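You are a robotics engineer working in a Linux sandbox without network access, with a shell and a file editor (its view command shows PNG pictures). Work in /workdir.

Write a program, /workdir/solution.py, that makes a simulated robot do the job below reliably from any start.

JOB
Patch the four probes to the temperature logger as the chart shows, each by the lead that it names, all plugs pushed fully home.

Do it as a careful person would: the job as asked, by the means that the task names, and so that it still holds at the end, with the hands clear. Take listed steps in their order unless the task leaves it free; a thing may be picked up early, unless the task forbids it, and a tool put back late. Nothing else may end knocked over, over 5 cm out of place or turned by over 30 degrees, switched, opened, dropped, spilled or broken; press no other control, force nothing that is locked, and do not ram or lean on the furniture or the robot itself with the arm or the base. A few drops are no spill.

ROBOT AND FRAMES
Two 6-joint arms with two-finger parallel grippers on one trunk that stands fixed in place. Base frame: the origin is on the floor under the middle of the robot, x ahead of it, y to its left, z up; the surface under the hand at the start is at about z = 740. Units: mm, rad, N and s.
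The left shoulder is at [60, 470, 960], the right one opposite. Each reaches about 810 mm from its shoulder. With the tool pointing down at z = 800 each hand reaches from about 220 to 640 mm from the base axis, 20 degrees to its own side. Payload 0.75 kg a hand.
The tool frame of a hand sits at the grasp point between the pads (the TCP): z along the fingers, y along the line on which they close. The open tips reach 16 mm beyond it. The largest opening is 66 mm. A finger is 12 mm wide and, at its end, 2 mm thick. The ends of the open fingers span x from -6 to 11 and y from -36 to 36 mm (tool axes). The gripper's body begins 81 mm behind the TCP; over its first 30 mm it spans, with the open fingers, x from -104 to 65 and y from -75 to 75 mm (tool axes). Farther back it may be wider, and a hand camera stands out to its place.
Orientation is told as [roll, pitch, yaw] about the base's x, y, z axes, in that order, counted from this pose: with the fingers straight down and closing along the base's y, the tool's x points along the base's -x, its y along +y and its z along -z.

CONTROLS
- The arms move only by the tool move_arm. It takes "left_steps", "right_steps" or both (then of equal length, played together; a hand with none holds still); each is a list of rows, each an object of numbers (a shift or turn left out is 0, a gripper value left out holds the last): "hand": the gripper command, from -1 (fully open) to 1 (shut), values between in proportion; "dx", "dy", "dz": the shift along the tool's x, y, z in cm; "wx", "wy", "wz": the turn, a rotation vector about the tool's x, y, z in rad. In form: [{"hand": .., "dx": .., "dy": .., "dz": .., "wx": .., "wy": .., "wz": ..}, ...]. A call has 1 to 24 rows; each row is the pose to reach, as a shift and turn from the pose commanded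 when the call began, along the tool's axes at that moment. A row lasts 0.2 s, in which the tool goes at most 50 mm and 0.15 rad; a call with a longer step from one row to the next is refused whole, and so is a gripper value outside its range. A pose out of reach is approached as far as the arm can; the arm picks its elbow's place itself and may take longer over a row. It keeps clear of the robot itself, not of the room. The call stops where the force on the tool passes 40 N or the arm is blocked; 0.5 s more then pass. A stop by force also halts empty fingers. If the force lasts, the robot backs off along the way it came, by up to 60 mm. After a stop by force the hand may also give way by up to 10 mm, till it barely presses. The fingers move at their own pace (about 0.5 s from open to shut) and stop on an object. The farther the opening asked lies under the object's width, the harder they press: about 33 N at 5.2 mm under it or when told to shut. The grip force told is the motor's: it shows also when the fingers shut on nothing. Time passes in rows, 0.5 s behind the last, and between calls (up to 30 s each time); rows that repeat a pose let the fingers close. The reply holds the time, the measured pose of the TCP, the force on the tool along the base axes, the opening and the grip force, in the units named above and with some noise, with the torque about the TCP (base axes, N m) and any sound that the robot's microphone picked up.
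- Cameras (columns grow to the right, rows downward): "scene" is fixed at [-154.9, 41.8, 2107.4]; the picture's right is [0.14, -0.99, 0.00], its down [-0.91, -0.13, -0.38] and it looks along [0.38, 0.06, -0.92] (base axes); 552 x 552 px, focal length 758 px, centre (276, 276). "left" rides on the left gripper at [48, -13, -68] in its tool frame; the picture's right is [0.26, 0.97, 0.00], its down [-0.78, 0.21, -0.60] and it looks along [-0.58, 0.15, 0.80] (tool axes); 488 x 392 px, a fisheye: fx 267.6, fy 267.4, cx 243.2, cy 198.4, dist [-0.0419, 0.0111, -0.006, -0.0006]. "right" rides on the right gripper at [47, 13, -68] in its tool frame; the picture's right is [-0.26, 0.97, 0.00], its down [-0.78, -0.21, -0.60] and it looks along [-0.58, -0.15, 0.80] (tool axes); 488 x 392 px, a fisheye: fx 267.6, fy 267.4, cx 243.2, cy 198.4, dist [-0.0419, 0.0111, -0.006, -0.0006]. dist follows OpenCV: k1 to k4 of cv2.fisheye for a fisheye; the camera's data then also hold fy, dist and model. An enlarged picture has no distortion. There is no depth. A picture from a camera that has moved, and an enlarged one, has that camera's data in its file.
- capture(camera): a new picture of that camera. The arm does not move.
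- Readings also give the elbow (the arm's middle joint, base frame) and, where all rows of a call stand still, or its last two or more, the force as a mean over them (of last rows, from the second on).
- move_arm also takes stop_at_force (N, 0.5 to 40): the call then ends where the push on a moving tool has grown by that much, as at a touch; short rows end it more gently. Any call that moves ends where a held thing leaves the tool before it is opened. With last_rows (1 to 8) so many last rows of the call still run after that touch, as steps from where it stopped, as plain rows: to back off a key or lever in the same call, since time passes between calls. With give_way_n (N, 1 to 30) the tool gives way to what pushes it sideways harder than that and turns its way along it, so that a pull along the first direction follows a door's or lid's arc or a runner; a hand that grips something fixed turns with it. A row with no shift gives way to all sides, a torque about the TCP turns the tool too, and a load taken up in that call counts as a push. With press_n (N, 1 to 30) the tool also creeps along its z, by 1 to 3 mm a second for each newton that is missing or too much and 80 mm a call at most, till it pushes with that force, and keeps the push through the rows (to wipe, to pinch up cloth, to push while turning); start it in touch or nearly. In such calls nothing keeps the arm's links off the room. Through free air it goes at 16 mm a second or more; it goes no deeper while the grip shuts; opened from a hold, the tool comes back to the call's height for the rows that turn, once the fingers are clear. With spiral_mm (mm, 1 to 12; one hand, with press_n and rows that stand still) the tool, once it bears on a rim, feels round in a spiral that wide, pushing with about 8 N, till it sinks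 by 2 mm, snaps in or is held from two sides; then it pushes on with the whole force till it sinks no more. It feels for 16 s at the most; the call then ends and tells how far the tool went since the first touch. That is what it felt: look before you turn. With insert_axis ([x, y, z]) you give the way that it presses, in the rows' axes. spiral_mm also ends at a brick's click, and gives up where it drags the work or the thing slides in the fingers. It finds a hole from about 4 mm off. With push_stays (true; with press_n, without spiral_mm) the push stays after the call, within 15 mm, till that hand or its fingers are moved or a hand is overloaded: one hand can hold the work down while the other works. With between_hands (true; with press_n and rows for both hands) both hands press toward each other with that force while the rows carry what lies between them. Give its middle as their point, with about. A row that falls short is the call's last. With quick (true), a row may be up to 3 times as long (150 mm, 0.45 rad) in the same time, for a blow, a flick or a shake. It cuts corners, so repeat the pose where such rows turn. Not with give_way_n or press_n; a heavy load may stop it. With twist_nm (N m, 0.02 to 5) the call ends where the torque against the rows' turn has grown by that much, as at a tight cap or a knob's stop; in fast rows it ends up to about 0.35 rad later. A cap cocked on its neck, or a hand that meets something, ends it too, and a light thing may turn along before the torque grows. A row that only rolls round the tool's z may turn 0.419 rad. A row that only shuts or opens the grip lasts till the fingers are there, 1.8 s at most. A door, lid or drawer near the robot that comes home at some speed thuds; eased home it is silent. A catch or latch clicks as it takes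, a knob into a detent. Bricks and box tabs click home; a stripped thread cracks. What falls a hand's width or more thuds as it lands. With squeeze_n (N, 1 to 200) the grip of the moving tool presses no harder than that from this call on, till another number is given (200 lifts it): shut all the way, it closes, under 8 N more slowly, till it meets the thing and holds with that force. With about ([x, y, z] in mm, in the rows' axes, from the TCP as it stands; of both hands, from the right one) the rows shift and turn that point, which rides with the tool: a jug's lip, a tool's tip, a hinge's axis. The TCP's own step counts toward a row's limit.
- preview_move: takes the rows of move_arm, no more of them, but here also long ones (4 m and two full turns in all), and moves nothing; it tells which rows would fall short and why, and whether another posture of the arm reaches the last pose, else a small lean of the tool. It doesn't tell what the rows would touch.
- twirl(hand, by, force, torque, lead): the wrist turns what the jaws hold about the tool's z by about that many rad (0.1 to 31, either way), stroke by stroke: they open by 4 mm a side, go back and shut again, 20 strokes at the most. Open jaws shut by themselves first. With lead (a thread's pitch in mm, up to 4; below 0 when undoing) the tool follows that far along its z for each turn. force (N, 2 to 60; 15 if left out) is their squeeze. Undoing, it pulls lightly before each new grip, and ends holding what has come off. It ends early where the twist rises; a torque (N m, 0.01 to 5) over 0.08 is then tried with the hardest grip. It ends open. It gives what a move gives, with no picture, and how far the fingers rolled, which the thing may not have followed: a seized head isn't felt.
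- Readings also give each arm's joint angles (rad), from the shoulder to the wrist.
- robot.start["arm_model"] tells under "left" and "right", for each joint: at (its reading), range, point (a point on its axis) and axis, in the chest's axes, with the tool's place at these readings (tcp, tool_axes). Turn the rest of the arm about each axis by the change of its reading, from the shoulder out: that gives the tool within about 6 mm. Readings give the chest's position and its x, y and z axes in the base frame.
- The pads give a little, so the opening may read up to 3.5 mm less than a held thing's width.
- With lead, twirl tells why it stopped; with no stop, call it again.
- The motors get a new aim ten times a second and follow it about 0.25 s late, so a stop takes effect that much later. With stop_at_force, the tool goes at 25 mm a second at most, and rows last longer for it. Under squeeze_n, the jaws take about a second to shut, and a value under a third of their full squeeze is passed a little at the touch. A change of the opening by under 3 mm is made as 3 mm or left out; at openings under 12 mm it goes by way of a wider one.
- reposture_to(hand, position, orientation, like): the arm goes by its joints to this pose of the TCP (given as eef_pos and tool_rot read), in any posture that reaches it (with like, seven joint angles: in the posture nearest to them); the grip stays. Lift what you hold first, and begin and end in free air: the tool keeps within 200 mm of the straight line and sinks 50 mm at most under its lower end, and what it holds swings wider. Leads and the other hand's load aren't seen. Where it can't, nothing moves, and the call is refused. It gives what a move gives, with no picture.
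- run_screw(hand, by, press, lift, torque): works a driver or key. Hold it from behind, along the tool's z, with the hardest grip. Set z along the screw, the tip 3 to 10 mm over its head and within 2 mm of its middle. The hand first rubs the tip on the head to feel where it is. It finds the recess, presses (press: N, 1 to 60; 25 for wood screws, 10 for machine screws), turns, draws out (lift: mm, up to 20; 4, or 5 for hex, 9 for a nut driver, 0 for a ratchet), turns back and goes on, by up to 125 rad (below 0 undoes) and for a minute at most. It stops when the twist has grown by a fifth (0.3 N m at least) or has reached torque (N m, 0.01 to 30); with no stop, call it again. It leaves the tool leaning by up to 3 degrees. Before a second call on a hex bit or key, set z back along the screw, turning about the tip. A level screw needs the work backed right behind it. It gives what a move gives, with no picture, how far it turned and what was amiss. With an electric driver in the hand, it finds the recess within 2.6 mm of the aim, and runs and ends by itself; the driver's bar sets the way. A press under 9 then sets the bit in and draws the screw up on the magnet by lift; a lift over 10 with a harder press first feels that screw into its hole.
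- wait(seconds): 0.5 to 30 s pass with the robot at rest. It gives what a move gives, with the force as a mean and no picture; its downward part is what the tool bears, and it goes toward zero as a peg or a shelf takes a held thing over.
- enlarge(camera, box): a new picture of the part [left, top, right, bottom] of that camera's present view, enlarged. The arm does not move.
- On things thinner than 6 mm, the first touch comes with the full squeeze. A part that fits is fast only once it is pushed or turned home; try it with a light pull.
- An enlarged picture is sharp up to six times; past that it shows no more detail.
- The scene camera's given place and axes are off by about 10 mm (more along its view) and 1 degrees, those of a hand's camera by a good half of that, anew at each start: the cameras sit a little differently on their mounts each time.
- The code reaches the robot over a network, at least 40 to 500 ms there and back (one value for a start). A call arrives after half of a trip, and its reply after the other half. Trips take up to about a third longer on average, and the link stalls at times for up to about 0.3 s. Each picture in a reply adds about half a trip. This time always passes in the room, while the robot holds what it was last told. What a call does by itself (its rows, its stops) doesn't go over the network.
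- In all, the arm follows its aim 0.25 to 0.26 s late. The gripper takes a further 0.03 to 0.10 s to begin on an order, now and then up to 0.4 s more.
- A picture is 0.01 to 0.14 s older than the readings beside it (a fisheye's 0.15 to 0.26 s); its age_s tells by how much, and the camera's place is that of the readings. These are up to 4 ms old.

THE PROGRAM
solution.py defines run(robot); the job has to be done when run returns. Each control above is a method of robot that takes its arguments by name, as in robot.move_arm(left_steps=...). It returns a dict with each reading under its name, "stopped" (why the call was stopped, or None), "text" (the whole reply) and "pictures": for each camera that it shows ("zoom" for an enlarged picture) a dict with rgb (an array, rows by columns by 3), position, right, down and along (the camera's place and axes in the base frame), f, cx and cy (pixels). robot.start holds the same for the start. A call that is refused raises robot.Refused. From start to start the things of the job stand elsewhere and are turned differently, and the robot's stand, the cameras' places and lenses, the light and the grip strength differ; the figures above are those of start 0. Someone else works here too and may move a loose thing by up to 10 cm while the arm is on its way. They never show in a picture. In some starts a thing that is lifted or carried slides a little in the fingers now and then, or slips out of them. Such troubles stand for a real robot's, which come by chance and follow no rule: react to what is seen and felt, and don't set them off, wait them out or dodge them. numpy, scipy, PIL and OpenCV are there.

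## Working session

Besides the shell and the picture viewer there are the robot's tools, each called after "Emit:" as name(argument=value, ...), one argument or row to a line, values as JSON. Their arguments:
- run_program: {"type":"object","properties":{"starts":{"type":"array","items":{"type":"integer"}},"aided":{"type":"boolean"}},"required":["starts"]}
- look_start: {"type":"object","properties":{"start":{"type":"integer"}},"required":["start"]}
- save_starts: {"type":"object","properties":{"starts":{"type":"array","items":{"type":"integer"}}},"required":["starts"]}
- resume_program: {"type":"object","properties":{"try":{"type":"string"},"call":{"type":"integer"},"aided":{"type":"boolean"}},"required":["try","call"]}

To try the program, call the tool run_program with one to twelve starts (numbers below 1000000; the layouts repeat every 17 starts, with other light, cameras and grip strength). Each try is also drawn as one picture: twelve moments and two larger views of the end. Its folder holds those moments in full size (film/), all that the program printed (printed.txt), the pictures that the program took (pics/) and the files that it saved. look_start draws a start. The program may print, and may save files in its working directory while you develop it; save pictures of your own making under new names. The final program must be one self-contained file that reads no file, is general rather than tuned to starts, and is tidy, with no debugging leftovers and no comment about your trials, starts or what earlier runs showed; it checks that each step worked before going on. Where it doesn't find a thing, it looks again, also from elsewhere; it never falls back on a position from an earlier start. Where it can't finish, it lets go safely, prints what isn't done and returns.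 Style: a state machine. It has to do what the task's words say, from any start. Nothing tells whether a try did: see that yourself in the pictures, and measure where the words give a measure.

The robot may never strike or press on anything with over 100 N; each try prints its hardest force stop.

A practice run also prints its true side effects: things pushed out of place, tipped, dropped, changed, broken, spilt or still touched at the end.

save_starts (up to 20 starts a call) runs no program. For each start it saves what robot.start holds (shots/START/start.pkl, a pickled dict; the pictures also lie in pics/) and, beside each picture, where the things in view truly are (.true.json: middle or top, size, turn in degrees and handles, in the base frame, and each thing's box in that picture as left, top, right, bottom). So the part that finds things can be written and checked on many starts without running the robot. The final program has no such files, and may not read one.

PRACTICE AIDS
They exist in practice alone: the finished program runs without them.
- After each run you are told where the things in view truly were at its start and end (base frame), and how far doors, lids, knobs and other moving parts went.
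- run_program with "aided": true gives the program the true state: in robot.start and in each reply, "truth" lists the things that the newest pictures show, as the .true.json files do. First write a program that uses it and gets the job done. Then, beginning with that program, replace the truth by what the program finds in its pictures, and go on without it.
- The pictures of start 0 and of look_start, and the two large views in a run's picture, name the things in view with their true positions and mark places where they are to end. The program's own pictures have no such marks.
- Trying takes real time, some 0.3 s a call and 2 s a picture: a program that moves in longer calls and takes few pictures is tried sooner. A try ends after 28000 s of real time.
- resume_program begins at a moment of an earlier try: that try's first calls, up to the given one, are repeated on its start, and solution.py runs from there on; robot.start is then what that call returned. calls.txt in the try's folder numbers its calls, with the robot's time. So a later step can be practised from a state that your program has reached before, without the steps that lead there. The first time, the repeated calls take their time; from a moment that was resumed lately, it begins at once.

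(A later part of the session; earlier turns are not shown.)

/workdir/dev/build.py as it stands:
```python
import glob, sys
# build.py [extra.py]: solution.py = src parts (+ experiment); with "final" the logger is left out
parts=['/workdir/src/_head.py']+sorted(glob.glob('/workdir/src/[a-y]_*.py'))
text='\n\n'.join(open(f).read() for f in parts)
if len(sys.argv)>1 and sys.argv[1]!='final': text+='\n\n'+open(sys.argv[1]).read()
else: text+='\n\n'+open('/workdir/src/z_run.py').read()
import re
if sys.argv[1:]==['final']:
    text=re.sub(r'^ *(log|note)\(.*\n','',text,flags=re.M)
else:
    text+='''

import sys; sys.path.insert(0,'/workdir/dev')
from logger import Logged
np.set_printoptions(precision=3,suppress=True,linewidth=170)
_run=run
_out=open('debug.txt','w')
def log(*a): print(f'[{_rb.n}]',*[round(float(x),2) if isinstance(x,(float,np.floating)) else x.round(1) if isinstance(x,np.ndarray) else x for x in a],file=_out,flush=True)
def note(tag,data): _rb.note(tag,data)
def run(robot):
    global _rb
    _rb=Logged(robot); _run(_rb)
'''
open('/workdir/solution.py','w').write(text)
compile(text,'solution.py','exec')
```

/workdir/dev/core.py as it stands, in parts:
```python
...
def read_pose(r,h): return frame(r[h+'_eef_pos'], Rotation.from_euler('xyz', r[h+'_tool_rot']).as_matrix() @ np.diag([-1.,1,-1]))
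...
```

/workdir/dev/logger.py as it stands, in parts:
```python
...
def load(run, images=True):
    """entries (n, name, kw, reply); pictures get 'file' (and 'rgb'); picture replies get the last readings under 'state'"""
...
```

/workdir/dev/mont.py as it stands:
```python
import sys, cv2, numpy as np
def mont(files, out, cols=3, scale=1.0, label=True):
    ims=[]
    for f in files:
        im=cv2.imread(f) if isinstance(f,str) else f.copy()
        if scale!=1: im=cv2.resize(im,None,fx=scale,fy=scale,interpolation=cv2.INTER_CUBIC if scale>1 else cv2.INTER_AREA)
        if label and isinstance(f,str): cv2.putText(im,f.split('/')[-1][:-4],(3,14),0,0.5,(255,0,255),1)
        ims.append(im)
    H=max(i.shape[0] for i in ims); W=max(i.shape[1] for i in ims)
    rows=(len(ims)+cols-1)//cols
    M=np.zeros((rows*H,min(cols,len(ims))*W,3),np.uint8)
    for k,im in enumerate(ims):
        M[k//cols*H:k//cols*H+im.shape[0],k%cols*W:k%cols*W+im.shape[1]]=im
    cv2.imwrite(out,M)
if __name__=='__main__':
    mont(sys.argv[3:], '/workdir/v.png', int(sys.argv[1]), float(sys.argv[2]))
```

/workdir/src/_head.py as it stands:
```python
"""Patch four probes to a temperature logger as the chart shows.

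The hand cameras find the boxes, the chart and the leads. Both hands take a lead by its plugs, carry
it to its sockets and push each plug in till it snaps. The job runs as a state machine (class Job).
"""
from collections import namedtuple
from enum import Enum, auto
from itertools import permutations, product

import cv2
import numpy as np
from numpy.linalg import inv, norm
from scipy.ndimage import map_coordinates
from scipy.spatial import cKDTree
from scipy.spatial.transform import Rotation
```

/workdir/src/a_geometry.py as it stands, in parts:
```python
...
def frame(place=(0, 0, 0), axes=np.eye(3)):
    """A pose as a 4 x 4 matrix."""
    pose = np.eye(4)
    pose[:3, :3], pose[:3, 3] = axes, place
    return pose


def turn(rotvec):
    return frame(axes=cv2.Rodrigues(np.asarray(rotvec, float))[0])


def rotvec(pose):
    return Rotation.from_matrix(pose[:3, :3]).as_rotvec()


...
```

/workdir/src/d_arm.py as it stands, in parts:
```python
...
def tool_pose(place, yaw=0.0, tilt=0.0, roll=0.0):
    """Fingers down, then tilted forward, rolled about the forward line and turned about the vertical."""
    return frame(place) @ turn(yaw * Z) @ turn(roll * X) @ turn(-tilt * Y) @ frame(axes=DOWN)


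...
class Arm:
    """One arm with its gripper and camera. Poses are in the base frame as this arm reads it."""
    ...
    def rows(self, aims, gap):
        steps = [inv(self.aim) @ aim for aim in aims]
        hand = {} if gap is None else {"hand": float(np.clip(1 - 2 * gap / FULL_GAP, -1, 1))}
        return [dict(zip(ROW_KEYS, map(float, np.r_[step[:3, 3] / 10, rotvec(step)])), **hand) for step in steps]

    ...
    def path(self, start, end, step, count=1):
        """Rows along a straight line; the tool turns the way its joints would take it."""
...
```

```bash
cd /workdir && sed -n 96,395p runs/013_start3/debug.txt | cut -c1-170 | grep -v -E "^\S* *(held|press)" | head -220
```

```text
[121] SURVEY None
[126] seen [('y', 1, array([341., 228., 750.])), ('y', -1, array([ 324., -286.,  744.])), ('r', 1, array([338., 375., 750.])), ('r', -1, array([ 245., -134.,  744.])), ('
[126] PICK None
[129] lying [341.  247.  739.5] [ 4.  -1.  82.4] 0.79 1.0
[129] grip [ 0.5  0.  -4.1] [ -0.    0.  -20.1] 25.0 0.0 136.23
[131] lying [342.4 248.4 742.4] [ 3.6 -0.9 82.5] 0.82 1.0
[134] lying [343.  248.3 744. ] [-0.3 -0.1 82.1] 0.7 1.0
[135] at [ 1.6 -0.4 -2. ] [-0.1 -1.8  5.8]
[136] at [ 1.5 -0.6 -2. ] [ 1.  -4.   6.5]
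[137] gap 13.3
[137] PICK the yellow plug for socket 1 of the probe box
[140] lying [ 334.3 -296.2  742.8] [ -1.5  -1.6 -91.5] 0.93 1.0
[140] grip [ 0.5  0.  -4.1] [ -0.    0.  -20.1] 25.0 0.0 175.38
[142] lying [ 336.3 -296.8  744.6] [ -2.2  -2.5 -91.5] 0.94 1.0
[145] lying [ 337.3 -296.7  745.7] [ -1.4  -1.7 -91.5] 0.91 1.0
[146] at [ 2.1 -0.6 -3.2] [-1.6  2.1  4.9]
[147] at [ 2.1 -0.6 -3.1] [-3.5 -0.5 10. ]
[148] gap 12.9
[148] LIFT the yellow plug for socket 3 of the logger
[149] BRING the yellow plug for socket 3 of the logger
[152] ALIGN the yellow plug for socket 1 of the probe box
[155] ring [0.  0.7 0.2] 1.0 62 tip [-18.9  -4.1   0.8] [-0.5  0.3 -0.3] F [-1.7  1.4  2.1]
[157] ring [-0.1 -0.1 -0.1] 0.97 31 tip [-6.5 -0.1  1.4] [ 0.5 -0.2  0.1] F [-4.8  2.8  1.7]
[159] ring [0.1 0.1 0.2] 1.0 42 tip [-5.5 -1.2 -1.2] [-0.3 -0.2  0. ] F [-5.   1.7  1.9]
[161] ring [0.  0.1 0.1] 1.0 36 tip [-4.2 -0.3 -0.7] [-0.3  0.3  0.1] F [-3.9  1.9  2.6]
[161] PUSH the yellow plug for socket 1 of the probe box
[172] ring [0.1 0.  0.2] 1.0 20 tip [11.2  0.1 -2.5] [-0.5  3.8 -0.4] F [ 1.7 -0.9  2.6]
[172] RELEASE the yellow plug for socket 1 of the probe box
[175] seat fit 0.73 [ 0.2 -1.5  0. ]
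[175] seated 8.86
[176] BRING None
[178] ALIGN the yellow plug for socket 3 of the logger
[181] ring [0.5 0.8 0.6] 1.0 39 tip [-18.1   4.4   6.7] [-2.1  0.4  0.1] F [1.  2.9 1.6]
[183] ring [0.3 0.  0.5] 1.0 33 tip [-9.4  1.2  0.8] [ 0.1 -0.6  0.1] F [0.5 1.3 1.6]
[185] ring [ 0.1 -0.   0.2] 1.0 29 tip [-5.3 -0.2 -0.4] [-0.2 -0.2  0.1] F [-5.8 -5.7  1.5]
[185] PUSH the yellow plug for socket 3 of the logger
[192] ring [0.2 0.5 0.2] 1.0 10 tip [11.5 -0.3 -0.3] [-0.8  0.7 -0. ] F [1.  0.6 0.3]
[192] RELEASE the yellow plug for socket 3 of the logger
[195] seat fit 0.82 [-0.7  1.6 -0.7]
[195] seated 9.88
[196] BRING None
[196] SURVEY None
[201] seen [('r', 1, array([340., 375., 750.])), ('r', -1, array([ 245., -133.,  744.])), ('g', 1, array([220., 241., 750.])), ('g', -1, array([ 262., -276.,  744.]))]
[201] PICK None
[204] lying [339.4 393.8 740.3] [-0.2  0.2 81.2] 0.92 1.0
[204] grip [ 0.5  0.  -4.1] [ -0.    0.  -20.1] 25.0 0.0 149.54
[206] lying [339.9 395.9 742.7] [-1.5 -0.3 81. ] 0.9 1.0
[209] lying [340.1 396.3 743.9] [-1.6  0.  81.1] 0.84 1.0
[210] at [ 0.4  1.1 -1.7] [-4.2  0.4  5.8]
[211] at [ 0.4  0.7 -1.7] [-6.1 -0.5 12.6]
[212] gap 12.9
[212] PICK the red plug for socket 2 of the probe box
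[215] lying [ 254.6 -144.3  746.5] [ -1.8  -1.2 -99.7] 0.92 1.0
[215] grip [ 0.5  0.  -4.1] [ -0.    0.  -20.1] 20.0 0.75 220.0
[217] lying [ 256.2 -143.2  747.4] [ -1.4  -1.3 -99.7] 0.95 1.0
[220] lying [ 257.1 -143.1  748.5] [ -2.1  -1.3 -99.8] 0.88 1.0
[221] at [ 0.4 -0.2 -1.7] [0.7 1.8 3.3]
[222] at [ 0.3 -0.1 -1.6] [-3.1 -6.5  5. ]
[223] gap 13.3
[223] LIFT the red plug for socket 1 of the logger
[224] BRING the red plug for socket 1 of the logger
[227] ALIGN the red plug for socket 2 of the probe box
[230] ring [0.1 0.5 0.2] 0.97 66 tip [-19.7  -3.1  -0.2] [-0.2  0.3 -0.4] F [-3.7  2.8  2.8]
[232] ring [ 0.1 -0.1  0.1] 0.91 33 tip [-7.5 -0.5  2.5] [-0.3 -0.   0.2] F [-5.4  2.9  1.1]
[234] ring [ 0.1 -0.1  0.1] 0.91 34 tip [-4.3  0.4 -0.3] [-0.3 -0.   0.2] F [-5.3  2.5  2.6]
[234] PUSH the red plug for socket 2 of the probe box
[243] ring [ 0.1 -0.1  0.2] 1.0 21 tip [12.6  1.1 -2.2] [ 0.2  2.1 -0.4] F [ 0.3  0.  -0.4]
[243] RELEASE the red plug for socket 2 of the probe box
[246] seat fit 0.83 [ 0.2 -1.1  0. ]
[246] seated 10.48
[247] BRING None
[249] ALIGN the red plug for socket 1 of the logger
[252] ring [0.8 0.6 1.1] 1.0 56 tip [-21.6   2.9   1.5] [3.9 0.6 0.5] F [-3.3 -4.   1.8]
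[254] ring [ 0.  -0.2  0.1] 1.0 27 tip [-8.1  2.1  3.7] [ 1.4 -0.2  0.1] F [ -7.1 -11.2   1.4]
[256] ring [0.  0.1 0. ] 0.92 25 tip [-3.8 -0.1  0.8] [ 0.5 -0.1 -0. ] F [ -8.4 -11.6   1.9]
[256] PUSH the red plug for socket 1 of the logger
[263] ring [0.2 0.4 0.2] 0.9 10 tip [10.8  0.6  0.2] [ 0.  -0.4  0.3] F [-7.1 -8.9  0.7]
[263] RELEASE the red plug for socket 1 of the logger
[266] seat fit 0.9 [-0.5  1.3 -0.5]
[266] seated 9.62
[267] BRING None
[267] SURVEY None
[272] seen [('g', 1, array([220., 241., 750.])), ('g', -1, array([ 262., -276.,  744.]))]
[272] PICK None
[275] lying [216.4 256.3 740.4] [ 1.1 -0.7 93.3] 0.95 1.0
[275] grip [ 0.5  0.  -4.1] [ -0.    0.  -20.1] 25.0 0.0 260.88
[277] lying [216.9 257.1 741. ] [ 0.6 -1.  93.3] 0.95 1.0
[280] lying [219.  257.  744.4] [-0.1 -0.2 93.4] 0.82 1.0
[281] at [ -4.7   5.1 -27.1] [ 0.6 -1.4  1.8]
[282] at [ -4.7   5.1 -27. ] [ 0.8 -1.5  1.6]
[283] gap 0.0
[283] SETBACK the fingers did not close on the green plug for socket 4 of the probe box alone
[283] RECOVER the green plug for socket 4 of the probe box
[286] LIFT None
[286] BRING None
[286] SURVEY None
[291] seen [('g', 1, array([219., 241., 750.])), ('g', -1, array([ 262., -276.,  744.]))]
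[291] PICK None
[294] lying [214.4 254.  737.5] [ 1.3 -0.4 92.8] 0.94 1.0
[294] grip [ 0.5  0.  -4.1] [ -0.    0.  -20.1] 25.0 0.33 262.88
[296] lying [215.6 255.4 740. ] [ 1.2 -0.7 93.2] 0.97 1.0
[299] lying [218.2 255.3 743.3] [ 1.3 -0.8 93.8] 0.9 1.0
[300] at [-17.9  18.2 -70.4] [ 0.3 -2.6  0.5]
[301] at [-17.8  18.2 -70.3] [ 0.3 -2.4  0.6]
[302] gap 0.0
[302] SETBACK the fingers did not close on the green plug for socket 4 of the probe box alone
[302] RECOVER the green plug for socket 4 of the probe box
[305] LIFT None
[305] BRING None
[305] SURVEY None
[310] seen [('g', 1, array([216., 244., 750.])), ('g', -1, array([ 262., -276.,  744.]))]
[310] PICK None
[313] lying [213.2 253.6 735.1] [ 0.9 -0.2 92. ] 0.85 1.0
[313] grip [ 0.5  0.  -4.1] [ -0.    0.  -20.1] 25.0 0.42 264.05
[315] lying [211.8 256.7 731.5] [ 7.2 -1.6 93. ] 0.72 1.0
[319] lying [212.4 253.7 731.2] [ 7.  -2.3 98.7] 0.1 0.91
[319] SETBACK the green plug for socket 4 of the probe box is no longer where it was
[319] RECOVER the green plug for socket 4 of the probe box
[323] LIFT None
[323] BRING None
[323] SURVEY None
[328] seen [('g', 1, array([219., 243., 750.])), ('g', -1, array([ 262., -276.,  744.]))]
[328] PICK None
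[331] lying [218.2 246.6 744.1] [ 3.   1.5 92.7] 0.84 1.0
[331] grip [ 0.5  0.  -4.1] [ -0.    0.  -20.1] 25.0 0.55 259.02
[333] lying [219.  248.3 744. ] [ 2.9  1.3 92.8] 0.88 1.0
[336] lying [218.9 256.2 739.1] [ 1.1  1.8 93.3] 0.8 1.0
[337] at [  25.9   30.6 -115.1] [ 0.5 -0.4  2.7]
[338] at [  25.9   30.7 -115. ] [0.8 0.5 2. ]
[339] gap 0.0
[339] SETBACK the fingers did not close on the green plug for socket 4 of the probe box alone
[339] RECOVER the green plug for socket 4 of the probe box
[343] LIFT None
[343] BRING None
[343] SURVEY None
[348] seen [('g', 1, array([219., 249., 750.])), ('g', -1, array([ 262., -276.,  744.]))]
[348] PICK None
[351] lying [219.4 250.2 737.2] [ 1.5 -0.4 91. ] 0.83 1.0
[351] grip [-3.5  0.  -4.1] [ -0.    0.  -20.1] 25.0 1.03 257.83
[353] lying [218.5 251.4 735.1] [ 1.2 -1.4 90.8] 0.85 1.0
[358] lying [216.1 244.6 736.8] [ 2.5 -1.6 92.2] 0.87 1.0
[360] at [ -52.8 -184.1 -502.3] [-3.5  3.4 -2.7]
[360] SETBACK a pose is out of reach
[360] RECOVER the green plug for socket 4 of the probe box
[363] LIFT None
[363] BRING None
[363] SURVEY None
[368] seen [('g', 1, None), ('g', -1, array([ 262., -276.,  744.]))]
[373] seen [('g', 1, None), ('g', -1, array([ 264., -276.,  744.]))]
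[378] seen [('g', 1, array([216., 250., 750.])), ('g', -1, array([ 261., -267.,  744.]))]
[378] PICK None
[381] lying [217.  252.9 737.5] [ 3.6 -0.5 91.9] 0.9 1.0
[381] grip [-3.5  0.  -4.1] [ -0.    0.  -20.1] 25.0 1.83 260.28
[383] lying [217.  254.8 734.7] [ 1.5 -1.3 91.7] 0.84 1.0
[387] lying [218.9 253.6 739.7] [ 1.5 -1.8 87. ] 0.26 1.0
[387] SETBACK the green plug for socket 4 of the probe box is no longer where it was
[387] RECOVER the green plug for socket 4 of the probe box
[390] LIFT None
[390] BRING None
[390] SURVEY None
[395] seen [('g', 1, array([214., 260., 750.])), ('g', -1, array([ 261., -276.,  744.]))]
[395] PICK None
[398] lying [216.6 252.2 737.4] [ 3.3 -0.6 91.9] 0.9 1.0
[398] grip [-3.5  0.  -4.1] [ -0.    0.  -20.1] 25.0 1.75 260.65
[400] lying [217.1 254.8 734.4] [ 1.3 -1.5 91.6] 0.85 1.0
[404] lying [218.6 253.8 739.9] [ 1.  -1.8 87.3] 0.25 1.0
[404] SETBACK the green plug for socket 4 of the probe box is no longer where it was
[404] RECOVER the green plug for socket 4 of the probe box
[407] LIFT None
[407] BRING None
[407] SURVEY None
[412] seen [('g', 1, array([213., 260., 750.])), ('g', -1, array([ 261., -277.,  744.]))]
[412] PICK None
[415] lying [216.6 252.5 737.4] [ 3.1 -0.6 91.9] 0.9 1.0
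[415] grip [-3.5  0.  -4.1] [ -0.    0.  -20.1] 25.0 1.77 260.66
[417] lying [217.  254.8 734.4] [ 1.2 -1.4 91.6] 0.83 1.0
[421] lying [218.9 254.  739.4] [ 1.  -2.1 87.1] 0.23 1.0
[421] SETBACK the green plug for socket 4 of the probe box is no longer where it was
[421] RECOVER the green plug for socket 4 of the probe box
[424] LIFT None
[424] BRING None
[424] SURVEY None
[429] seen [('g', -1, array([ 261., -276.,  744.]))]
[429] PICK None
[432] lying [ 271.7 -285.8  743.6] [ -1.4  -1.5 -86.2] 0.81 1.0
[432] grip [ 0.5  0.  -4.1] [ -0.    0.  -20.1] 25.0 0.0 223.87
[434] lying [ 274.  -285.5  745.8] [ -1.3  -1.9 -86.6] 0.75 1.0
[437] lying [ 274.2 -285.2  746.7] [ -0.9  -1.2 -85.5] 0.71 1.0
[438] at [ 0.9  0.9 -1.8] [ 1.2  4.4 11.5]
[439] at [ 0.9  0.9 -1.8] [ 0.8  3.7 13.6]
[440] gap 13.3
[440] LIFT the green plug for socket 2 of the logger
[441] BRING the green plug for socket 2 of the logger
[443] ALIGN the green plug for socket 2 of the logger
[446] ring [ 0. -0.  0.] 0.0 1 tip [-41.9 -29.2   2. ] [ 1.1  0.2 -0.1] F [-5.  -6.7  1.2]
[448] ring [0.5 1.1 0.7] 0.0 1 tip [-13.9 -13.   -2.4] [-0.3  0.2 -0.4] F [-7.5 -7.4  1.3]
[450] ring [0.8 1.1 1. ] 1.0 16 tip [-5.1 -7.4 -1. ] [ 0.1  0.3 -0.5] F [-6.1 -5.6  1.3]
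[452] ring [-0.1 -0.  -0.1] 1.0 17 tip [-3.4 -3.3  1.3] [-0.3  0.2 -0.4] F [-7.2 -8.7  1.4]
[454] ring [0.  0.1 0. ] 0.95 22 tip [-2.3 -0.5  0.8] [ 0.2  0.1 -0.5] F [-6.6 -9.2  2. ]
[456] ring [-0.  -0.1 -0. ] 1.0 22 tip [-1.8  0.1  1. ] [ 0.5  0.2 -0.5] F [-2.4 -3.5  1. ]
[458] ring [-0.  -0.  -0.1] 1.0 22 tip [-1.8  0.5  0.9] [ 0.4 -0.1 -0.3] F [1.1 2.4 0.9]
[460] ring [0.  0.  0.1] 0.92 25 tip [-2.4  0.5 -0.3] [ 0.2 -0.2 -0.2] F [3.  1.7 1.5]
[460] PUSH the green plug for socket 2 of the logger
[468] ring [0.1 0.  0.2] 1.0 9 tip [10.5 -0.  -0. ] [0.8 0.3 0.9] F [-2.7 -4.6 -1. ]
[468] RELEASE the green plug for socket 2 of the logger
[471] seat fit 0.88 [-0.7  0.9 -0.8]
[471] seated 9.66
[472] BRING None
[472] SURVEY None
[472] INSPECT None
[474] seat fit 0.84 [ 3.  -5.3 -0. ]
[474] inspect the yellow plug for socket 1 of the probe box 8.12
[476] seat fit 0.88 [ 2.2 -5.3 -0.1]
[476] inspect the red plug for socket 2 of the probe box 9.66
[478] seat fit 0.99 [ 1.8 -4.7 -0. ]
[478] inspect the blue plug for socket 3 of the probe box 9.58
[481] seat fit 0.87 [-1.1  0.7 -0.9]
[481] inspect the red plug for socket 1 of the logger 9.7
[483] seat fit 0.87 [-0.8  0.4 -0.8]
[483] inspect the green plug for socket 2 of the logger 9.75
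```

```bash
cd /workdir && cat > dev/show.py <<'EOF'
import sys; sys.path.insert(0,'/workdir/dev')
from logger import load
log=load(sys.argv[1],False); a,b=int(sys.argv[2]),int(sys.argv[3]); w=int(sys.argv[4]) if len(sys.argv)>4 else 700
for n,name,kw,r in log:
    if a<=n<=b and name!='note':
        print('---',n,name,{k:(len(v) if isinstance(v,list) and k.endswith('steps') else v) for k,v in kw.items()}, [p.get('file','').split('/')[-1] for p in r['pictures'].values()])
        if name!='enlarge': print(r['text'][:w])
EOF
python3 dev/show.py 013 276 281 1500; python3 dev/show.py 013 442 445 1300
```

```text
--- 276 move_arm {'left_steps': 3} []
t: 425.3
left_eef_pos: [218.4, 211.4, 834.8]
left_tool_rot: [-0.009, -0.337, 1.585]
left_ft_force: [0.1, -1.0, 3.0]
left_torque: [0.02, 0.09, -0.04]
left_finger_gap: 32.8
left_grasp_force: 0.1
left_joint angles: [1.119, 0.291, 0.0, 2.039, -0.166, 1.119, 2.796]
left_elbow: [122.9, 340.8, 1229.9]
left hand out of reach, approached as far as the arm can: row 1 (row 1: the arm would meet the robot's body; short by 9.0 mm and 0.0 rad)
right_eef_pos: [220.6, -168.3, 1129.3]
right_tool_rot: [-0.005, -0.123, 0.007]
right_ft_force: [0.4, 1.0, 0.4]
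right_torque: [0.07, -0.02, 0.1]
right_finger_gap: 65.9
right_grasp_force: 0.0
right_joint angles: [1.148, -0.068, 0.0, 1.424, -0.115, 1.74, 1.119]
right_elbow: [76.0, -435.0, 1263.0]
left joints allow a turn about the tool's z of: [5.76, -0.175]
chest position: [0.0, -0.1, 960.0]
chest axes: [[1.0, 0.0, 0.0], [0.0, 1.0, 0.0], [0.0, 0.0, 1.0]]
--- 277 enlarge {'camera': 'left', 'box': [183, 42, 313, 172]} ['317_zoom.png']
--- 278 move_arm {'left_steps': 2} []
t: 427.6
left_eef_pos: [218.4, 211.8, 834.5]
left_tool_rot: [-0.01, -0.338, 1.587]
left_ft_force: [-0.4, -0.6, 3.0]
left_mean force: [0.08, -1.02, 1.92]
left_torque: [0.01, 0.09, -0.09]
left_finger_gap: 25.0
left_grasp_force: 0.2
left_joint angles: [1.119, 0.293, 0.0, 2.04, -0.166, 1.119, 2.798]
left_elbow: [122.9, 340.8, 1229.9]
right_eef_pos: [220.6, -168.4, 1129.3]
right_tool_rot: [-0.005, -0.123, 0.007]
right_ft_force: [1.2, 1.0, -0.2]
right_mean force: [0.9, 0.98, 0.35]
right_torque: [0.02, 0.0, 0.09]
right_finger_gap: 65.9
right_grasp_force: 0.0
right_joint angles: [1.148, -0.068, 0.0, 1.424, -0.115, 1.74, 1.119]
right_elbow: [76.0, -435.0, 1263.0]
left joints allow a turn about the tool's z of: [5.76, -0.175]
chest position: [0.0, -0.1, 960.0]
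chest axes: [[1.0, 0.0, 0.0], [0.0, 1.0, 0.0], [0.0, 0.0, 1.0]]
--- 279 move_arm {'left_steps': 10} []
t: 430.3
left_eef_pos: [214.6, 246.2, 784.1]
left_tool_rot: [0.007, -0.351, 1.618]
left_ft_force: [-0.2, -1.6, 2.5]
left_torque: [0.06, 0.0, -0.07]
left_finger_gap: 25.0
left_grasp_force: 0.1
left_joint angles: [1.072, 0.365, 0.0, 2.175, -0.18, 0.93, 2.82]
left_elbow: [138.0, 327.1, 1219.0]
left hand out of reach, approached as far as the arm can: row 9 (row 9: the arm would meet the robot's body; short by 9.0 mm and 0.0 rad)
right_eef_pos: [220.6, -168.2, 1129.3]
right_tool_rot: [-0.005, -0.122, 0.005]
right_ft_force: [1.0, 1.7, 1.0]
right_torque: [-0.04, 0.06, 0.08]
right_finger_gap: 65.9
right_grasp_force: 0.0
right_joint angles: [1.148, -0.068, 0.0, 1.424, -0.115, 1.74, 1.119]
right_elbow: [76.0, -435.0, 1263.0]
left joints allow a turn about the tool's z of: [0.0, 0.0]
chest position: [0.0, -0.1, 960.0]
chest axes: [[1.0, 0.0, 0.0], [0.0, 1.0, 0.0], [0.0, 0.0, 1.0]]
--- 280 enlarge {'camera': 'left', 'box': [177, 40, 320, 183]} ['320_zoom.png']
--- 281 move_arm {'left_steps': 5} []
t: 432.1
left_eef_pos: [214.6, 246.9, 782.4]
left_tool_rot: [0.007, -0.344, 1.62]
left_ft_force: [0.6, -1.4, 1.8]
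left_torque: [0.05, 0.02, -0.02]
left_finger_gap: 25.0
left_grasp_force: 0.0
left_joint angles: [1.07, 0.367, 0.0, 2.18, -0.18, 0.916, 2.822]
left_elbow: [138.0, 327.1, 1219.0]
left hand out of reach, approached as far as the arm can: row 1 (row 1: the arm would meet the robot's body; short by 5.0 mm and 0.0 rad)
right_eef_pos: [220.5, -168.2, 1129.3]
right_tool_rot: [-0.005, -0.122, 0.005]
right_ft_force: [1.1, 1.0, 1.2]
right_torque: [-0.04, 0.04, 0.09]
right_finger_gap: 65.9
right_grasp_force: 0.1
right_joint angles: [1.148, -0.07, 0.0, 1.424, -0.115, 1.74, 1.121]
right_elbow: [76.0, -435.0, 1263.0]
left joints allow a turn about the tool's z of: [0.0, 0.0]
chest position: [0.0, -0.1, 960.0]
chest axes: [[1.0, 0.0, 0.0], [0.0, 1.0, 0.0], [0.0, 0.0, 1.0]]
--- 442 enlarge {'camera': 'right', 'box': [151, 76, 336, 261]} ['492_zoom.png']
--- 443 move_arm {'right_steps': 15} []
t: 720.3
left_eef_pos: [129.5, 332.5, 1322.1]
left_tool_rot: [-0.738, -0.435, 0.449]
left_ft_force: [-0.5, 0.9, -0.4]
left_torque: [-0.02, 0.01, 0.11]
left_finger_gap: 65.9
left_grasp_force: 0.1
left_joint angles: [2.374, -0.663, 0.0, 1.396, -1.087, 2.159, 1.892]
left_elbow: [158.9, 565.9, 1233.0]
right_eef_pos: [404.8, -74.1, 841.9]
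right_tool_rot: [0.002, -0.259, -0.066]
right_ft_force: [-5.0, -6.8, 0.5]
right_torque: [-0.03, 0.03, -0.14]
right_finger_gap: 12.9
right_grasp_force: 24.2
right_joint angles: [0.935, 0.634, 0.0, 1.389, -0.258, 0.991, 1.129]
right_elbow: [194.2, -288.1, 1165.9]
right joints allow a turn about the tool's z of: [1.92, -4.189]
chest position: [0.0, -0.1, 960.0]
chest axes: [[1.0, 0.0, 0.0], [0.0, 1.0, 0.0], [0.0, 0.0, 1.0]]
--- 444 enlarge {'camera': 'right', 'box': [153, 87, 338, 272]} ['494_zoom.png']
--- 445 move_arm {'right_steps': 5} []
t: 723.0
left_eef_pos: [129.5, 332.5, 1322.1]
left_tool_rot: [-0.738, -0.435, 0.449]
left_ft_force: [-0.1, 1.5, -0.6]
left_torque: [0.01, 0.01, 0.1]
left_finger_gap: 65.9
left_grasp_force: 0.0
left_joint angles: [2.372, -0.663, 0.0, 1.396, -1.087, 2.159, 1.892]
left_elbow: [158.9, 565.9, 1233.0]
right_eef_pos: [410.4, -70.7, 797.4]
right_tool_rot: [0.007, -0.255, -0.045]
right_ft_force: [-5.0, -6.7, 1.2]
right_torque: [-0.03, 0.05, -0.1]
right_finger_gap: 12.9
right_grasp_force: 24.2
right_joint angles: [0.927, 0.724, 0.0, 1.388, -0.264, 0.895, 1.122]
right_elbow: [205.9, -274.9, 1145.1]
right joints allow a turn about the tool's z of: [1.92, -4.189]
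chest position: [0.0, -0.1, 960.0]
chest axes: [[1.0, 0.0, 0.0], [0.0, 1.0, 0.0], [0.0, 0.0, 1.0]]
```

```bash
cd /workdir && python3 - <<'EOF'
import sys; sys.path.insert(0,'/workdir/dev')
from logger import load
log=load('013',False)
import re
for n,name,kw,r in log:
    if name=='move_arm':
        m=[l for l in r['text'].split('\n') if 'out of reach' in l]
        if m: print(n,m[0][:170])
r=[e for e in log if e[0]==279][0][3]
print([k for k in r.keys()])
EOF
ls runs/013_start3/film; ls runs/013_start3
```

```text
276 left hand out of reach, approached as far as the arm can: row 1 (row 1: the arm would meet the robot's body; short by 9.0 mm and 0.0 rad)
279 left hand out of reach, approached as far as the arm can: row 9 (row 9: the arm would meet the robot's body; short by 9.0 mm and 0.0 rad)
281 left hand out of reach, approached as far as the arm can: row 1 (row 1: the arm would meet the robot's body; short by 5.0 mm and 0.0 rad)
282 left hand out of reach, approached as far as the arm can: row 1 (row 1: the arm would meet the robot's body; short by 7.0 mm and 0.0 rad)
298 left hand out of reach, approached as far as the arm can: row 12 (row 12: the arm would meet the robot's body; short by 9.0 mm and 0.0 rad)
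300 left hand out of reach, approached as far as the arm can: row 1 (row 1: the arm would meet the robot's body; short by 8.0 mm and 0.0 rad)
301 left hand out of reach, approached as far as the arm can: row 1 (row 1: the arm would meet the robot's body; short by 8.0 mm and 0.0 rad)
305 left hand out of reach, approached as far as the arm can: row 14 (row 14: joint 5 at its end (1 is at the shoulder); short by 19.0 mm and 0.07 rad)
311 left hand out of reach, approached as far as the arm can: row 15 (row 15: joint 6 at its end (1 is at the shoulder); short by 3.0 mm and 0.017 rad)
314 left hand out of reach, approached as far as the arm can: row 1 (row 1: joint 6 at its end (1 is at the shoulder); short by 19.0 mm and 0.017 rad)
318 left hand out of reach, approached as far as the arm can: row 2 (row 2: joint 6 at its end (1 is at the shoulder); short by 4.0 mm and 0.017 rad)
322 left hand out of reach, approached as far as the arm can: row 1 (row 1: joint 6 at its end (1 is at the shoulder); short by 3.0 mm and 0.07 rad)
329 left hand out of reach, approached as far as the arm can: row 14 (row 14: joint 6 at its end (1 is at the shoulder); short by 8.0 mm and 0.052 rad)
332 left hand out of reach, approached as far as the arm can: row 2 (row 2: joint 6 at its end (1 is at the shoulder); short by 11.0 mm and 0.017 rad)
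335 left hand out of reach, approached as far as the arm can: row 18 (row 18: the arm would meet the robot's body; short by 4.0 mm and 0.017 rad)
337 left hand out of reach, approached as far as the arm can: row 1 (row 1: the arm would meet the robot's body; short by 8.0 mm and 0.0 rad)
338 left hand out of reach, approached as far as the arm can: row 1 (row 1: the arm would meet the robot's body; short by 8.0 mm and 0.017 rad)
343 left hand out of reach, approached as far as the arm can: row 7 (row 7: joint 5 at its end (1 is at the shoulder); short by 12.0 mm and 0.035 rad)
349 left hand out of reach, approached as far as the arm can: row 14 (row 14: joint 6 at its end (1 is at the shoulder); short by 15.0 mm and 0.105 rad)
352 left hand out of reach, approached as far as the arm can: row 1 (row 1: joint 6 at its end (1 is at the shoulder); short by 23.0 mm and 0.017 rad)
355 left hand out of reach, approached as far as the arm can: row 2 (row 2: joint 6 at its end (1 is at the shoulder); short by 9.0 mm and 0.017 rad)
356 left hand out of reach, approached as far as the arm can: row 2 (row 2: joint 6 at its end (1 is at the shoulder); short by 9.0 mm and 0.017 rad)
360 left hand out of reach, approached as far as the arm can: row 4 (row 4: the arm is stretched; short by 10.0 mm and 0.017 rad)
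362 left hand out of reach, approached as far as the arm can: row 1 (row 1: the arm is stretched; short by 11.0 mm and 0.0 rad)
363 left hand out of reach, approached as far as the arm can: row 1 (row 1: the arm is stretched; short by 13.0 mm and 0.0 rad)
369 left hand out of reach, approached as far as the arm can: row 2 (row 2: the arm is stretched; short by 38.0 mm and 0.0 rad)
379 left hand out of reach, approached as far as the arm can: row 3 (row 3: joint 6 at its end (1 is at the shoulder); short by 19.0 mm and 0.122 rad)
382 left hand out of reach, approached as far as the arm can: row 2 (row 2: joint 6 at its end (1 is at the shoulder); short by 12.0 mm and 0.017 rad)
['stopped', 'text', 't', 'left_eef_pos', 'left_tool_rot', 'left_ft_force', 'left_torque', 'left_finger_gap', 'left_grasp_force', 'left_joint angles', 'left_elbow', 'left hand out of reach, approached as far as the arm can', 'right_eef_pos', 'right_tool_rot', 'right_ft_force', 'right_torque', 'right_finger_gap', 'right_grasp_force', 'right_joint angles', 'right_elbow', "left joints allow a turn about the tool's z of", 'chest position', 'chest axes', 'truth', 'pictures']
00_0s.png
01_39s.png
02_64s.png
03_104s.png
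04_135s.png
05_188s.png
06_235s.png
07_329s.png
08_412s.png
09_569s.png
10_676s.png
11_787s.png
calls.txt
debug.txt
film
film.png
log.pkl
pics
printed.txt
solution.py
```

```bash
cd /workdir && cat > dev/drift.py <<'EOF'
import sys; sys.path.insert(0,'/workdir/dev')
from core import *
log=load(sys.argv[1],False)
aim={h:read_pose(log[0][3],h) for h in ('left','right')}
last={h:np.zeros(6) for h in aim}
for n,name,kw,r in log:
    if name=='move_arm':
        for h in aim:
            if h+'_steps' in kw:
                row=kw[h+'_steps'][-1]
                aim[h]=aim[h]@frame(10*np.array([row[k] for k in ('dx','dy','dz')]))@turn([row[k] for k in ('wx','wy','wz')])
                p=read_pose(r,h); e=np.r_[(p-aim[h])[:3,3], np.degrees(rotvec(p@inv(aim[h])))]
                short=any('out of reach' in k for k in r if k.startswith(h))
                if np.abs(e-last[h])[:3].max()>float(sys.argv[2]) and h==sys.argv[3]: print(n,h,len(kw[h+'_steps']),list(kw),e.round(1),p[:3,3].round(),r[h+'_ft_force'],short)
                last[h]=e
                if r['stopped']: aim[h]=p
EOF
python3 dev/drift.py 013 6 right
```

```text
4 right 5 ['left_steps', 'right_steps'] [-5.6  0.3  1.  -0.   0.1  0.1] [ 309.  -90. 1131.] [-6.3, -9.2, -6.7] False
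38 right 3 ['right_steps'] [-1.9  0.5 -9.8 -0.9  0.8 -0.1] [405. -40. 799.] [4.7, 9.2, -4.1] False
61 right 17 ['right_steps'] [ 0.3  4.3  4.5  0.5 -0.4  0.6] [ 379. -160.  854.] [0.2, 1.5, 2.2] False
72 right 7 ['left_steps', 'right_steps'] [ 1.7  0.6 -5.2 -0.1  0.2 -0.5] [ 394. -193.  814.] [4.1, 5.8, -3.3] False
103 right 3 ['right_steps'] [-1.9 -0.3  1.3  0.2  0.  -0.3] [ 426. -155.  847.] [-5.6, -4.9, 0.5] False
113 right 4 ['right_steps'] [-15.8  10.   -1.2  -0.    1.4   0.9] [ 458. -153.  800.] [-13.8, -6.4, 4.0] False
114 right 4 ['right_steps'] [-23.1  15.2  -4.5  -0.3   2.    1.7] [ 460. -154.  800.] [-16.8, -6.6, 2.8] False
116 right 11 ['right_steps'] [ 0.4  0.7  1.7  0.3  0.  -0.2] [ 465. -153.  799.] [1.6, 1.5, 3.2] False
119 right 5 ['right_steps'] [ 0.6  0.9 -8.  -0.3  0.4 -0.3] [ 452. -152.  833.] [6.5, 5.6, -3.2] False
138 right 18 ['right_steps'] [ 1.4  3.5  5.7  1.1 -0.4  0.4] [ 325. -243.  854.] [1.3, 0.8, 2.1] False
149 right 7 ['left_steps', 'right_steps'] [-2.1 -2.2 -5.2 -0.6  0.6 -0.6] [ 334. -279.  814.] [-0.1, -0.8, -4.3] False
152 right 16 ['left_steps', 'right_steps'] [ 0.8 -2.   2.4  0.1  0.1 -0.4] [392. -99. 840.] [-4.8, -6.3, 0.4] False
187 right 4 ['right_steps'] [-11.5   5.6  -0.6  -0.2   0.9   0.8] [456. -99. 797.] [-8.9, -4.8, 2.3] False
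188 right 4 ['right_steps'] [-17.7  10.4  -3.   -0.3   1.3   1.3] [458. -99. 796.] [-8.3, -2.1, 0.3] False
189 right 5 ['right_steps'] [-28.6  17.8  -6.1  -0.7   2.3   2.3] [459. -98. 796.] [-18.2, -7.8, 1.9] False
190 right 5 ['right_steps'] [-35.6  24.5  -9.3  -0.7   2.8   3.1] [463. -99. 796.] [-16.7, -4.8, -0.8] False
191 right 13 ['right_steps'] [ 0.8 -0.6  0.1 -0.2  0.1 -0.1] [464. -99. 796.] [1.0, 0.6, 0.3] False
194 right 4 ['right_steps'] [ 1.1 -3.2 -8.  -0.3  0.6 -0.4] [ 451. -105.  831.] [5.9, 6.9, -3.2] False
213 right 19 ['right_steps'] [ 0.9  2.2  4.9  0.6 -0.6  0.4] [251. -92. 854.] [-0.2, 0.9, 1.9] False
224 right 7 ['left_steps', 'right_steps'] [ 0.8 -4.5 -8.5 -1.1  0.3 -0.4] [ 262. -122.  817.] [0.3, -0.4, -3.9] False
227 right 17 ['left_steps', 'right_steps'] [-4.6 -0.2  1.5 -0.1  0.3  0. ] [389.  -8. 840.] [-5.8, -8.0, 2.0] False
258 right 4 ['right_steps'] [-14.6   9.4  -0.2  -0.3   0.9   0.9] [458.  15. 798.] [-13.4, -13.7, 3.0] False
259 right 5 ['right_steps'] [-25.5  16.8  -2.4  -0.3   1.4   2.2] [460.  14. 798.] [-16.2, -12.7, 3.0] False
260 right 6 ['right_steps'] [-39.9  27.7  -4.9  -0.4   2.3   3.3] [462.  14. 798.] [-12.7, -3.5, 3.9] False
261 right 6 ['right_steps'] [-50.5  39.1  -8.   -0.    3.    4.3] [466.  15. 797.] [-13.7, 0.7, 1.5] False
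262 right 17 ['right_steps'] [-0.5  0.2 -0.5 -0.6  0.3  0. ] [466.  15. 797.] [-7.1, -8.9, 0.7] False
265 right 5 ['right_steps'] [  0.5  -2.5 -14.1  -0.9   0.8   0.1] [455.   8. 827.] [10.9, 13.2, -1.0] False
267 right 12 ['right_steps'] [-0.3  2.4 -0.9  0.  -0.3  0.5] [ 221. -167. 1129.] [2.7, 6.5, 4.3] False
369 right 4 ['left_steps', 'right_steps'] [-27.6 -30.9  -1.   -0.3  -0.2  -0. ] [ 264. -110. 1129.] [-3.5, -5.8, -5.9] False
438 right 4 ['right_steps'] [-20.6 -22.3   6.7   1.2  -0.8   0.3] [ 274. -279.  759.] [1.2, 4.4, 11.5] False
441 right 7 ['right_steps'] [-24.1 -34.1  -4.1  -0.4   0.2  -0.1] [ 269. -270.  815.] [-0.4, -0.6, -4.5] False
461 right 5 ['right_steps'] [-30.8 -25.2   0.7  -0.2   0.3   0.5] [455. -43. 794.] [-8.9, -8.6, 1.4] False
462 right 4 ['right_steps'] [-37.7 -18.3   0.5  -0.1   0.9   1.3] [456. -41. 795.] [-10.8, -7.3, 0.9] False
463 right 5 ['right_steps'] [-46.2 -10.9  -1.8   0.2   1.2   2.1] [457. -41. 795.] [-9.2, -1.6, 1.4] False
464 right 6 ['right_steps'] [-58.7  -1.2  -5.1   0.2   1.9   3.3] [458. -41. 794.] [-13.7, -4.0, -1.1] False
465 right 6 ['right_steps'] [-70.3   9.4  -7.9   0.4   2.6   4.5] [460. -41. 794.] [-12.2, 5.1, 1.2] False
466 right 6 ['right_steps'] [-82.8  20.1 -10.8   0.3   3.5   5.9] [460. -41. 794.] [-24.9, -5.2, -1.8] False
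467 right 6 ['right_steps'] [-91.1  30.4 -13.6   0.6   3.8   7. ] [464. -42. 795.] [-2.7, -4.6, -1.0] False
469 right 2 ['right_steps'] [-0.  -0.8  0.  -0.3  0.  -0. ] [464. -42. 795.] [-3.6, -5.5, -0.3] False
470 right 4 ['right_steps'] [  2.2  -1.7 -11.3  -0.4   0.5  -0.3] [454. -43. 827.] [6.1, 8.3, -2.5] False
472 right 12 ['right_steps'] [-1.1 -1.3 -5.1 -0.5 -0.1 -0.2] [ 220. -170. 1125.] [0.6, 0.0, -3.5] False
480 right 13 ['right_steps'] [ 0.2  2.4  7.5  0.5 -0.7  0.1] [453.  11. 847.] [0.7, 1.3, 2.6] False
482 right 3 ['right_steps'] [ -1.6  -0.3 -10.1  -0.3   0.5  -0.5] [451. -43. 829.] [7.0, 8.8, -3.4] False
```

View /workdir/runs/013_start3/film/07_329s.png

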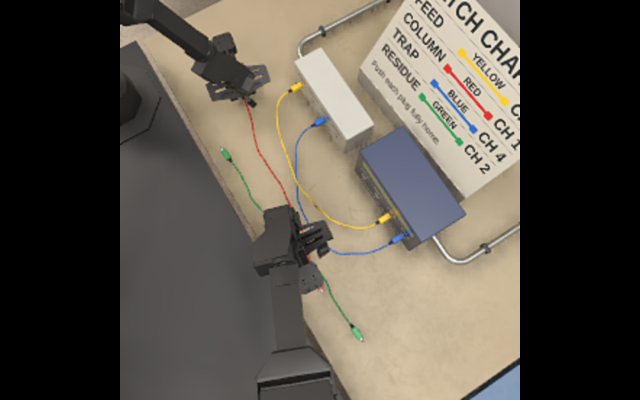

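```bash
cd /workdir && cat > dev/exp6.py <<'EOF'
def run(robot):
    import re, pickle
    out=[]
    for name in ("left","right"):
        arm=Arm(robot,name); s=arm.side
        def pv(poses):
            r=robot.preview_move(**{f"{name}_steps": arm.rows(poses,None)})
            return r
        first=True
        for z in (756,860,1000):
          for y in ((-100,0,100,200,250,300,400,500) if name=="left" else (0,200,300)):
            for yaw,tilt,roll in ((0,0.35,0),(0.8,0.35,0),(1.57,0.35,0),(1.57,0.1,0),(1.57,0.35,0.3),(1.57,0.35,-0.3),(-1.57,0.35,0)):
                if z>756 and (yaw,tilt,roll) not in ((0,0.35,0),(1.57,0.35,0)): continue
                P=[tool_pose([x,s*y,z],s*yaw,tilt,s*roll) for x in (330,40)]
                r=pv(P)
                if first: print(r['text'], list(r.keys())); first=False
                out.append((name,y,z,yaw,tilt,roll,r['text']))
    pickle.dump(out,open('pv.pkl','wb'))
EOF
python3 dev/build.py dev/exp6.py
```

```text
(no output)
```

Emit:
run_program(
  starts=[3],
  aided=true,
)

```text
start 3: the program ran to its end; ended at 49 s after 121 calls; force stops 0; side effects: none; picture: runs/014_start3/film.png
truly, at the start (base frame, mm): yellow lead middle [344.0, -22.0, 743.0]; yellow plug middle [349.0, 248.0, 747.0], turned -31.0 degrees; yellow plug middle [339.0, -291.0, 747.0], turned -38.0 degrees; red lead middle [302.0, 128.0, 743.0]; red plug middle [344.0, 395.0, 747.0], turned 19.0 degrees; red plug middle [260.0, -138.0, 747.0], turned -99.0 degrees; blue lead middle [406.0, 62.0, 743.0]; blue plug middle [391.0, 331.0, 747.0], turned -23.0 degrees; blue plug middle [422.0, -207.0, 747.0], turned -113.0 degrees; green lead middle [251.0, -11.0, 743.0]; green plug middle [226.0, 258.0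, 747.0], turned -159.0 degrees; green plug middle [276.0, -279.0, 747.0], turned 25.0 degrees
truly, at the end (base frame, mm): yellow lead middle [344.0, -22.0, 743.0]; yellow plug middle [349.0, 248.0, 747.0], turned -31.0 degrees; yellow plug middle [339.0, -291.0, 747.0], turned -38.0 degrees; red lead middle [302.0, 128.0, 743.0]; red plug middle [344.0, 395.0, 747.0], turned 19.0 degrees; red plug middle [260.0, -138.0, 747.0], turned -99.0 degrees; blue lead middle [406.0, 62.0, 743.0]; blue plug middle [391.0, 331.0, 747.0], turned -23.0 degrees; blue plug middle [422.0, -207.0, 747.0], turned -113.0 degrees; green lead middle [251.0, -11.0, 743.0]; green plug middle [226.0, 258.0, 747.0], turned -159.0 degrees; green plug middle [276.0, -279.0, 747.0], turned 25.0 degrees
left hand would fall short: row 1, 2 (row 1: joint 2 at its end (1 is at the shoulder); short by 13.0 mm and 0.0 rad; no clear posture reaches the last pose from here) ['stopped', 'text', 'left hand would fall short', 'truth', 'pictures']
right hand would fall short: row 2 (row 2: the arm would meet the robot's body; short by 225.0 mm and 0.0 rad; no clear posture reaches the last pose from here) ['stopped', 'text', 'right hand would fall short', 'truth', 'pictures']
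```

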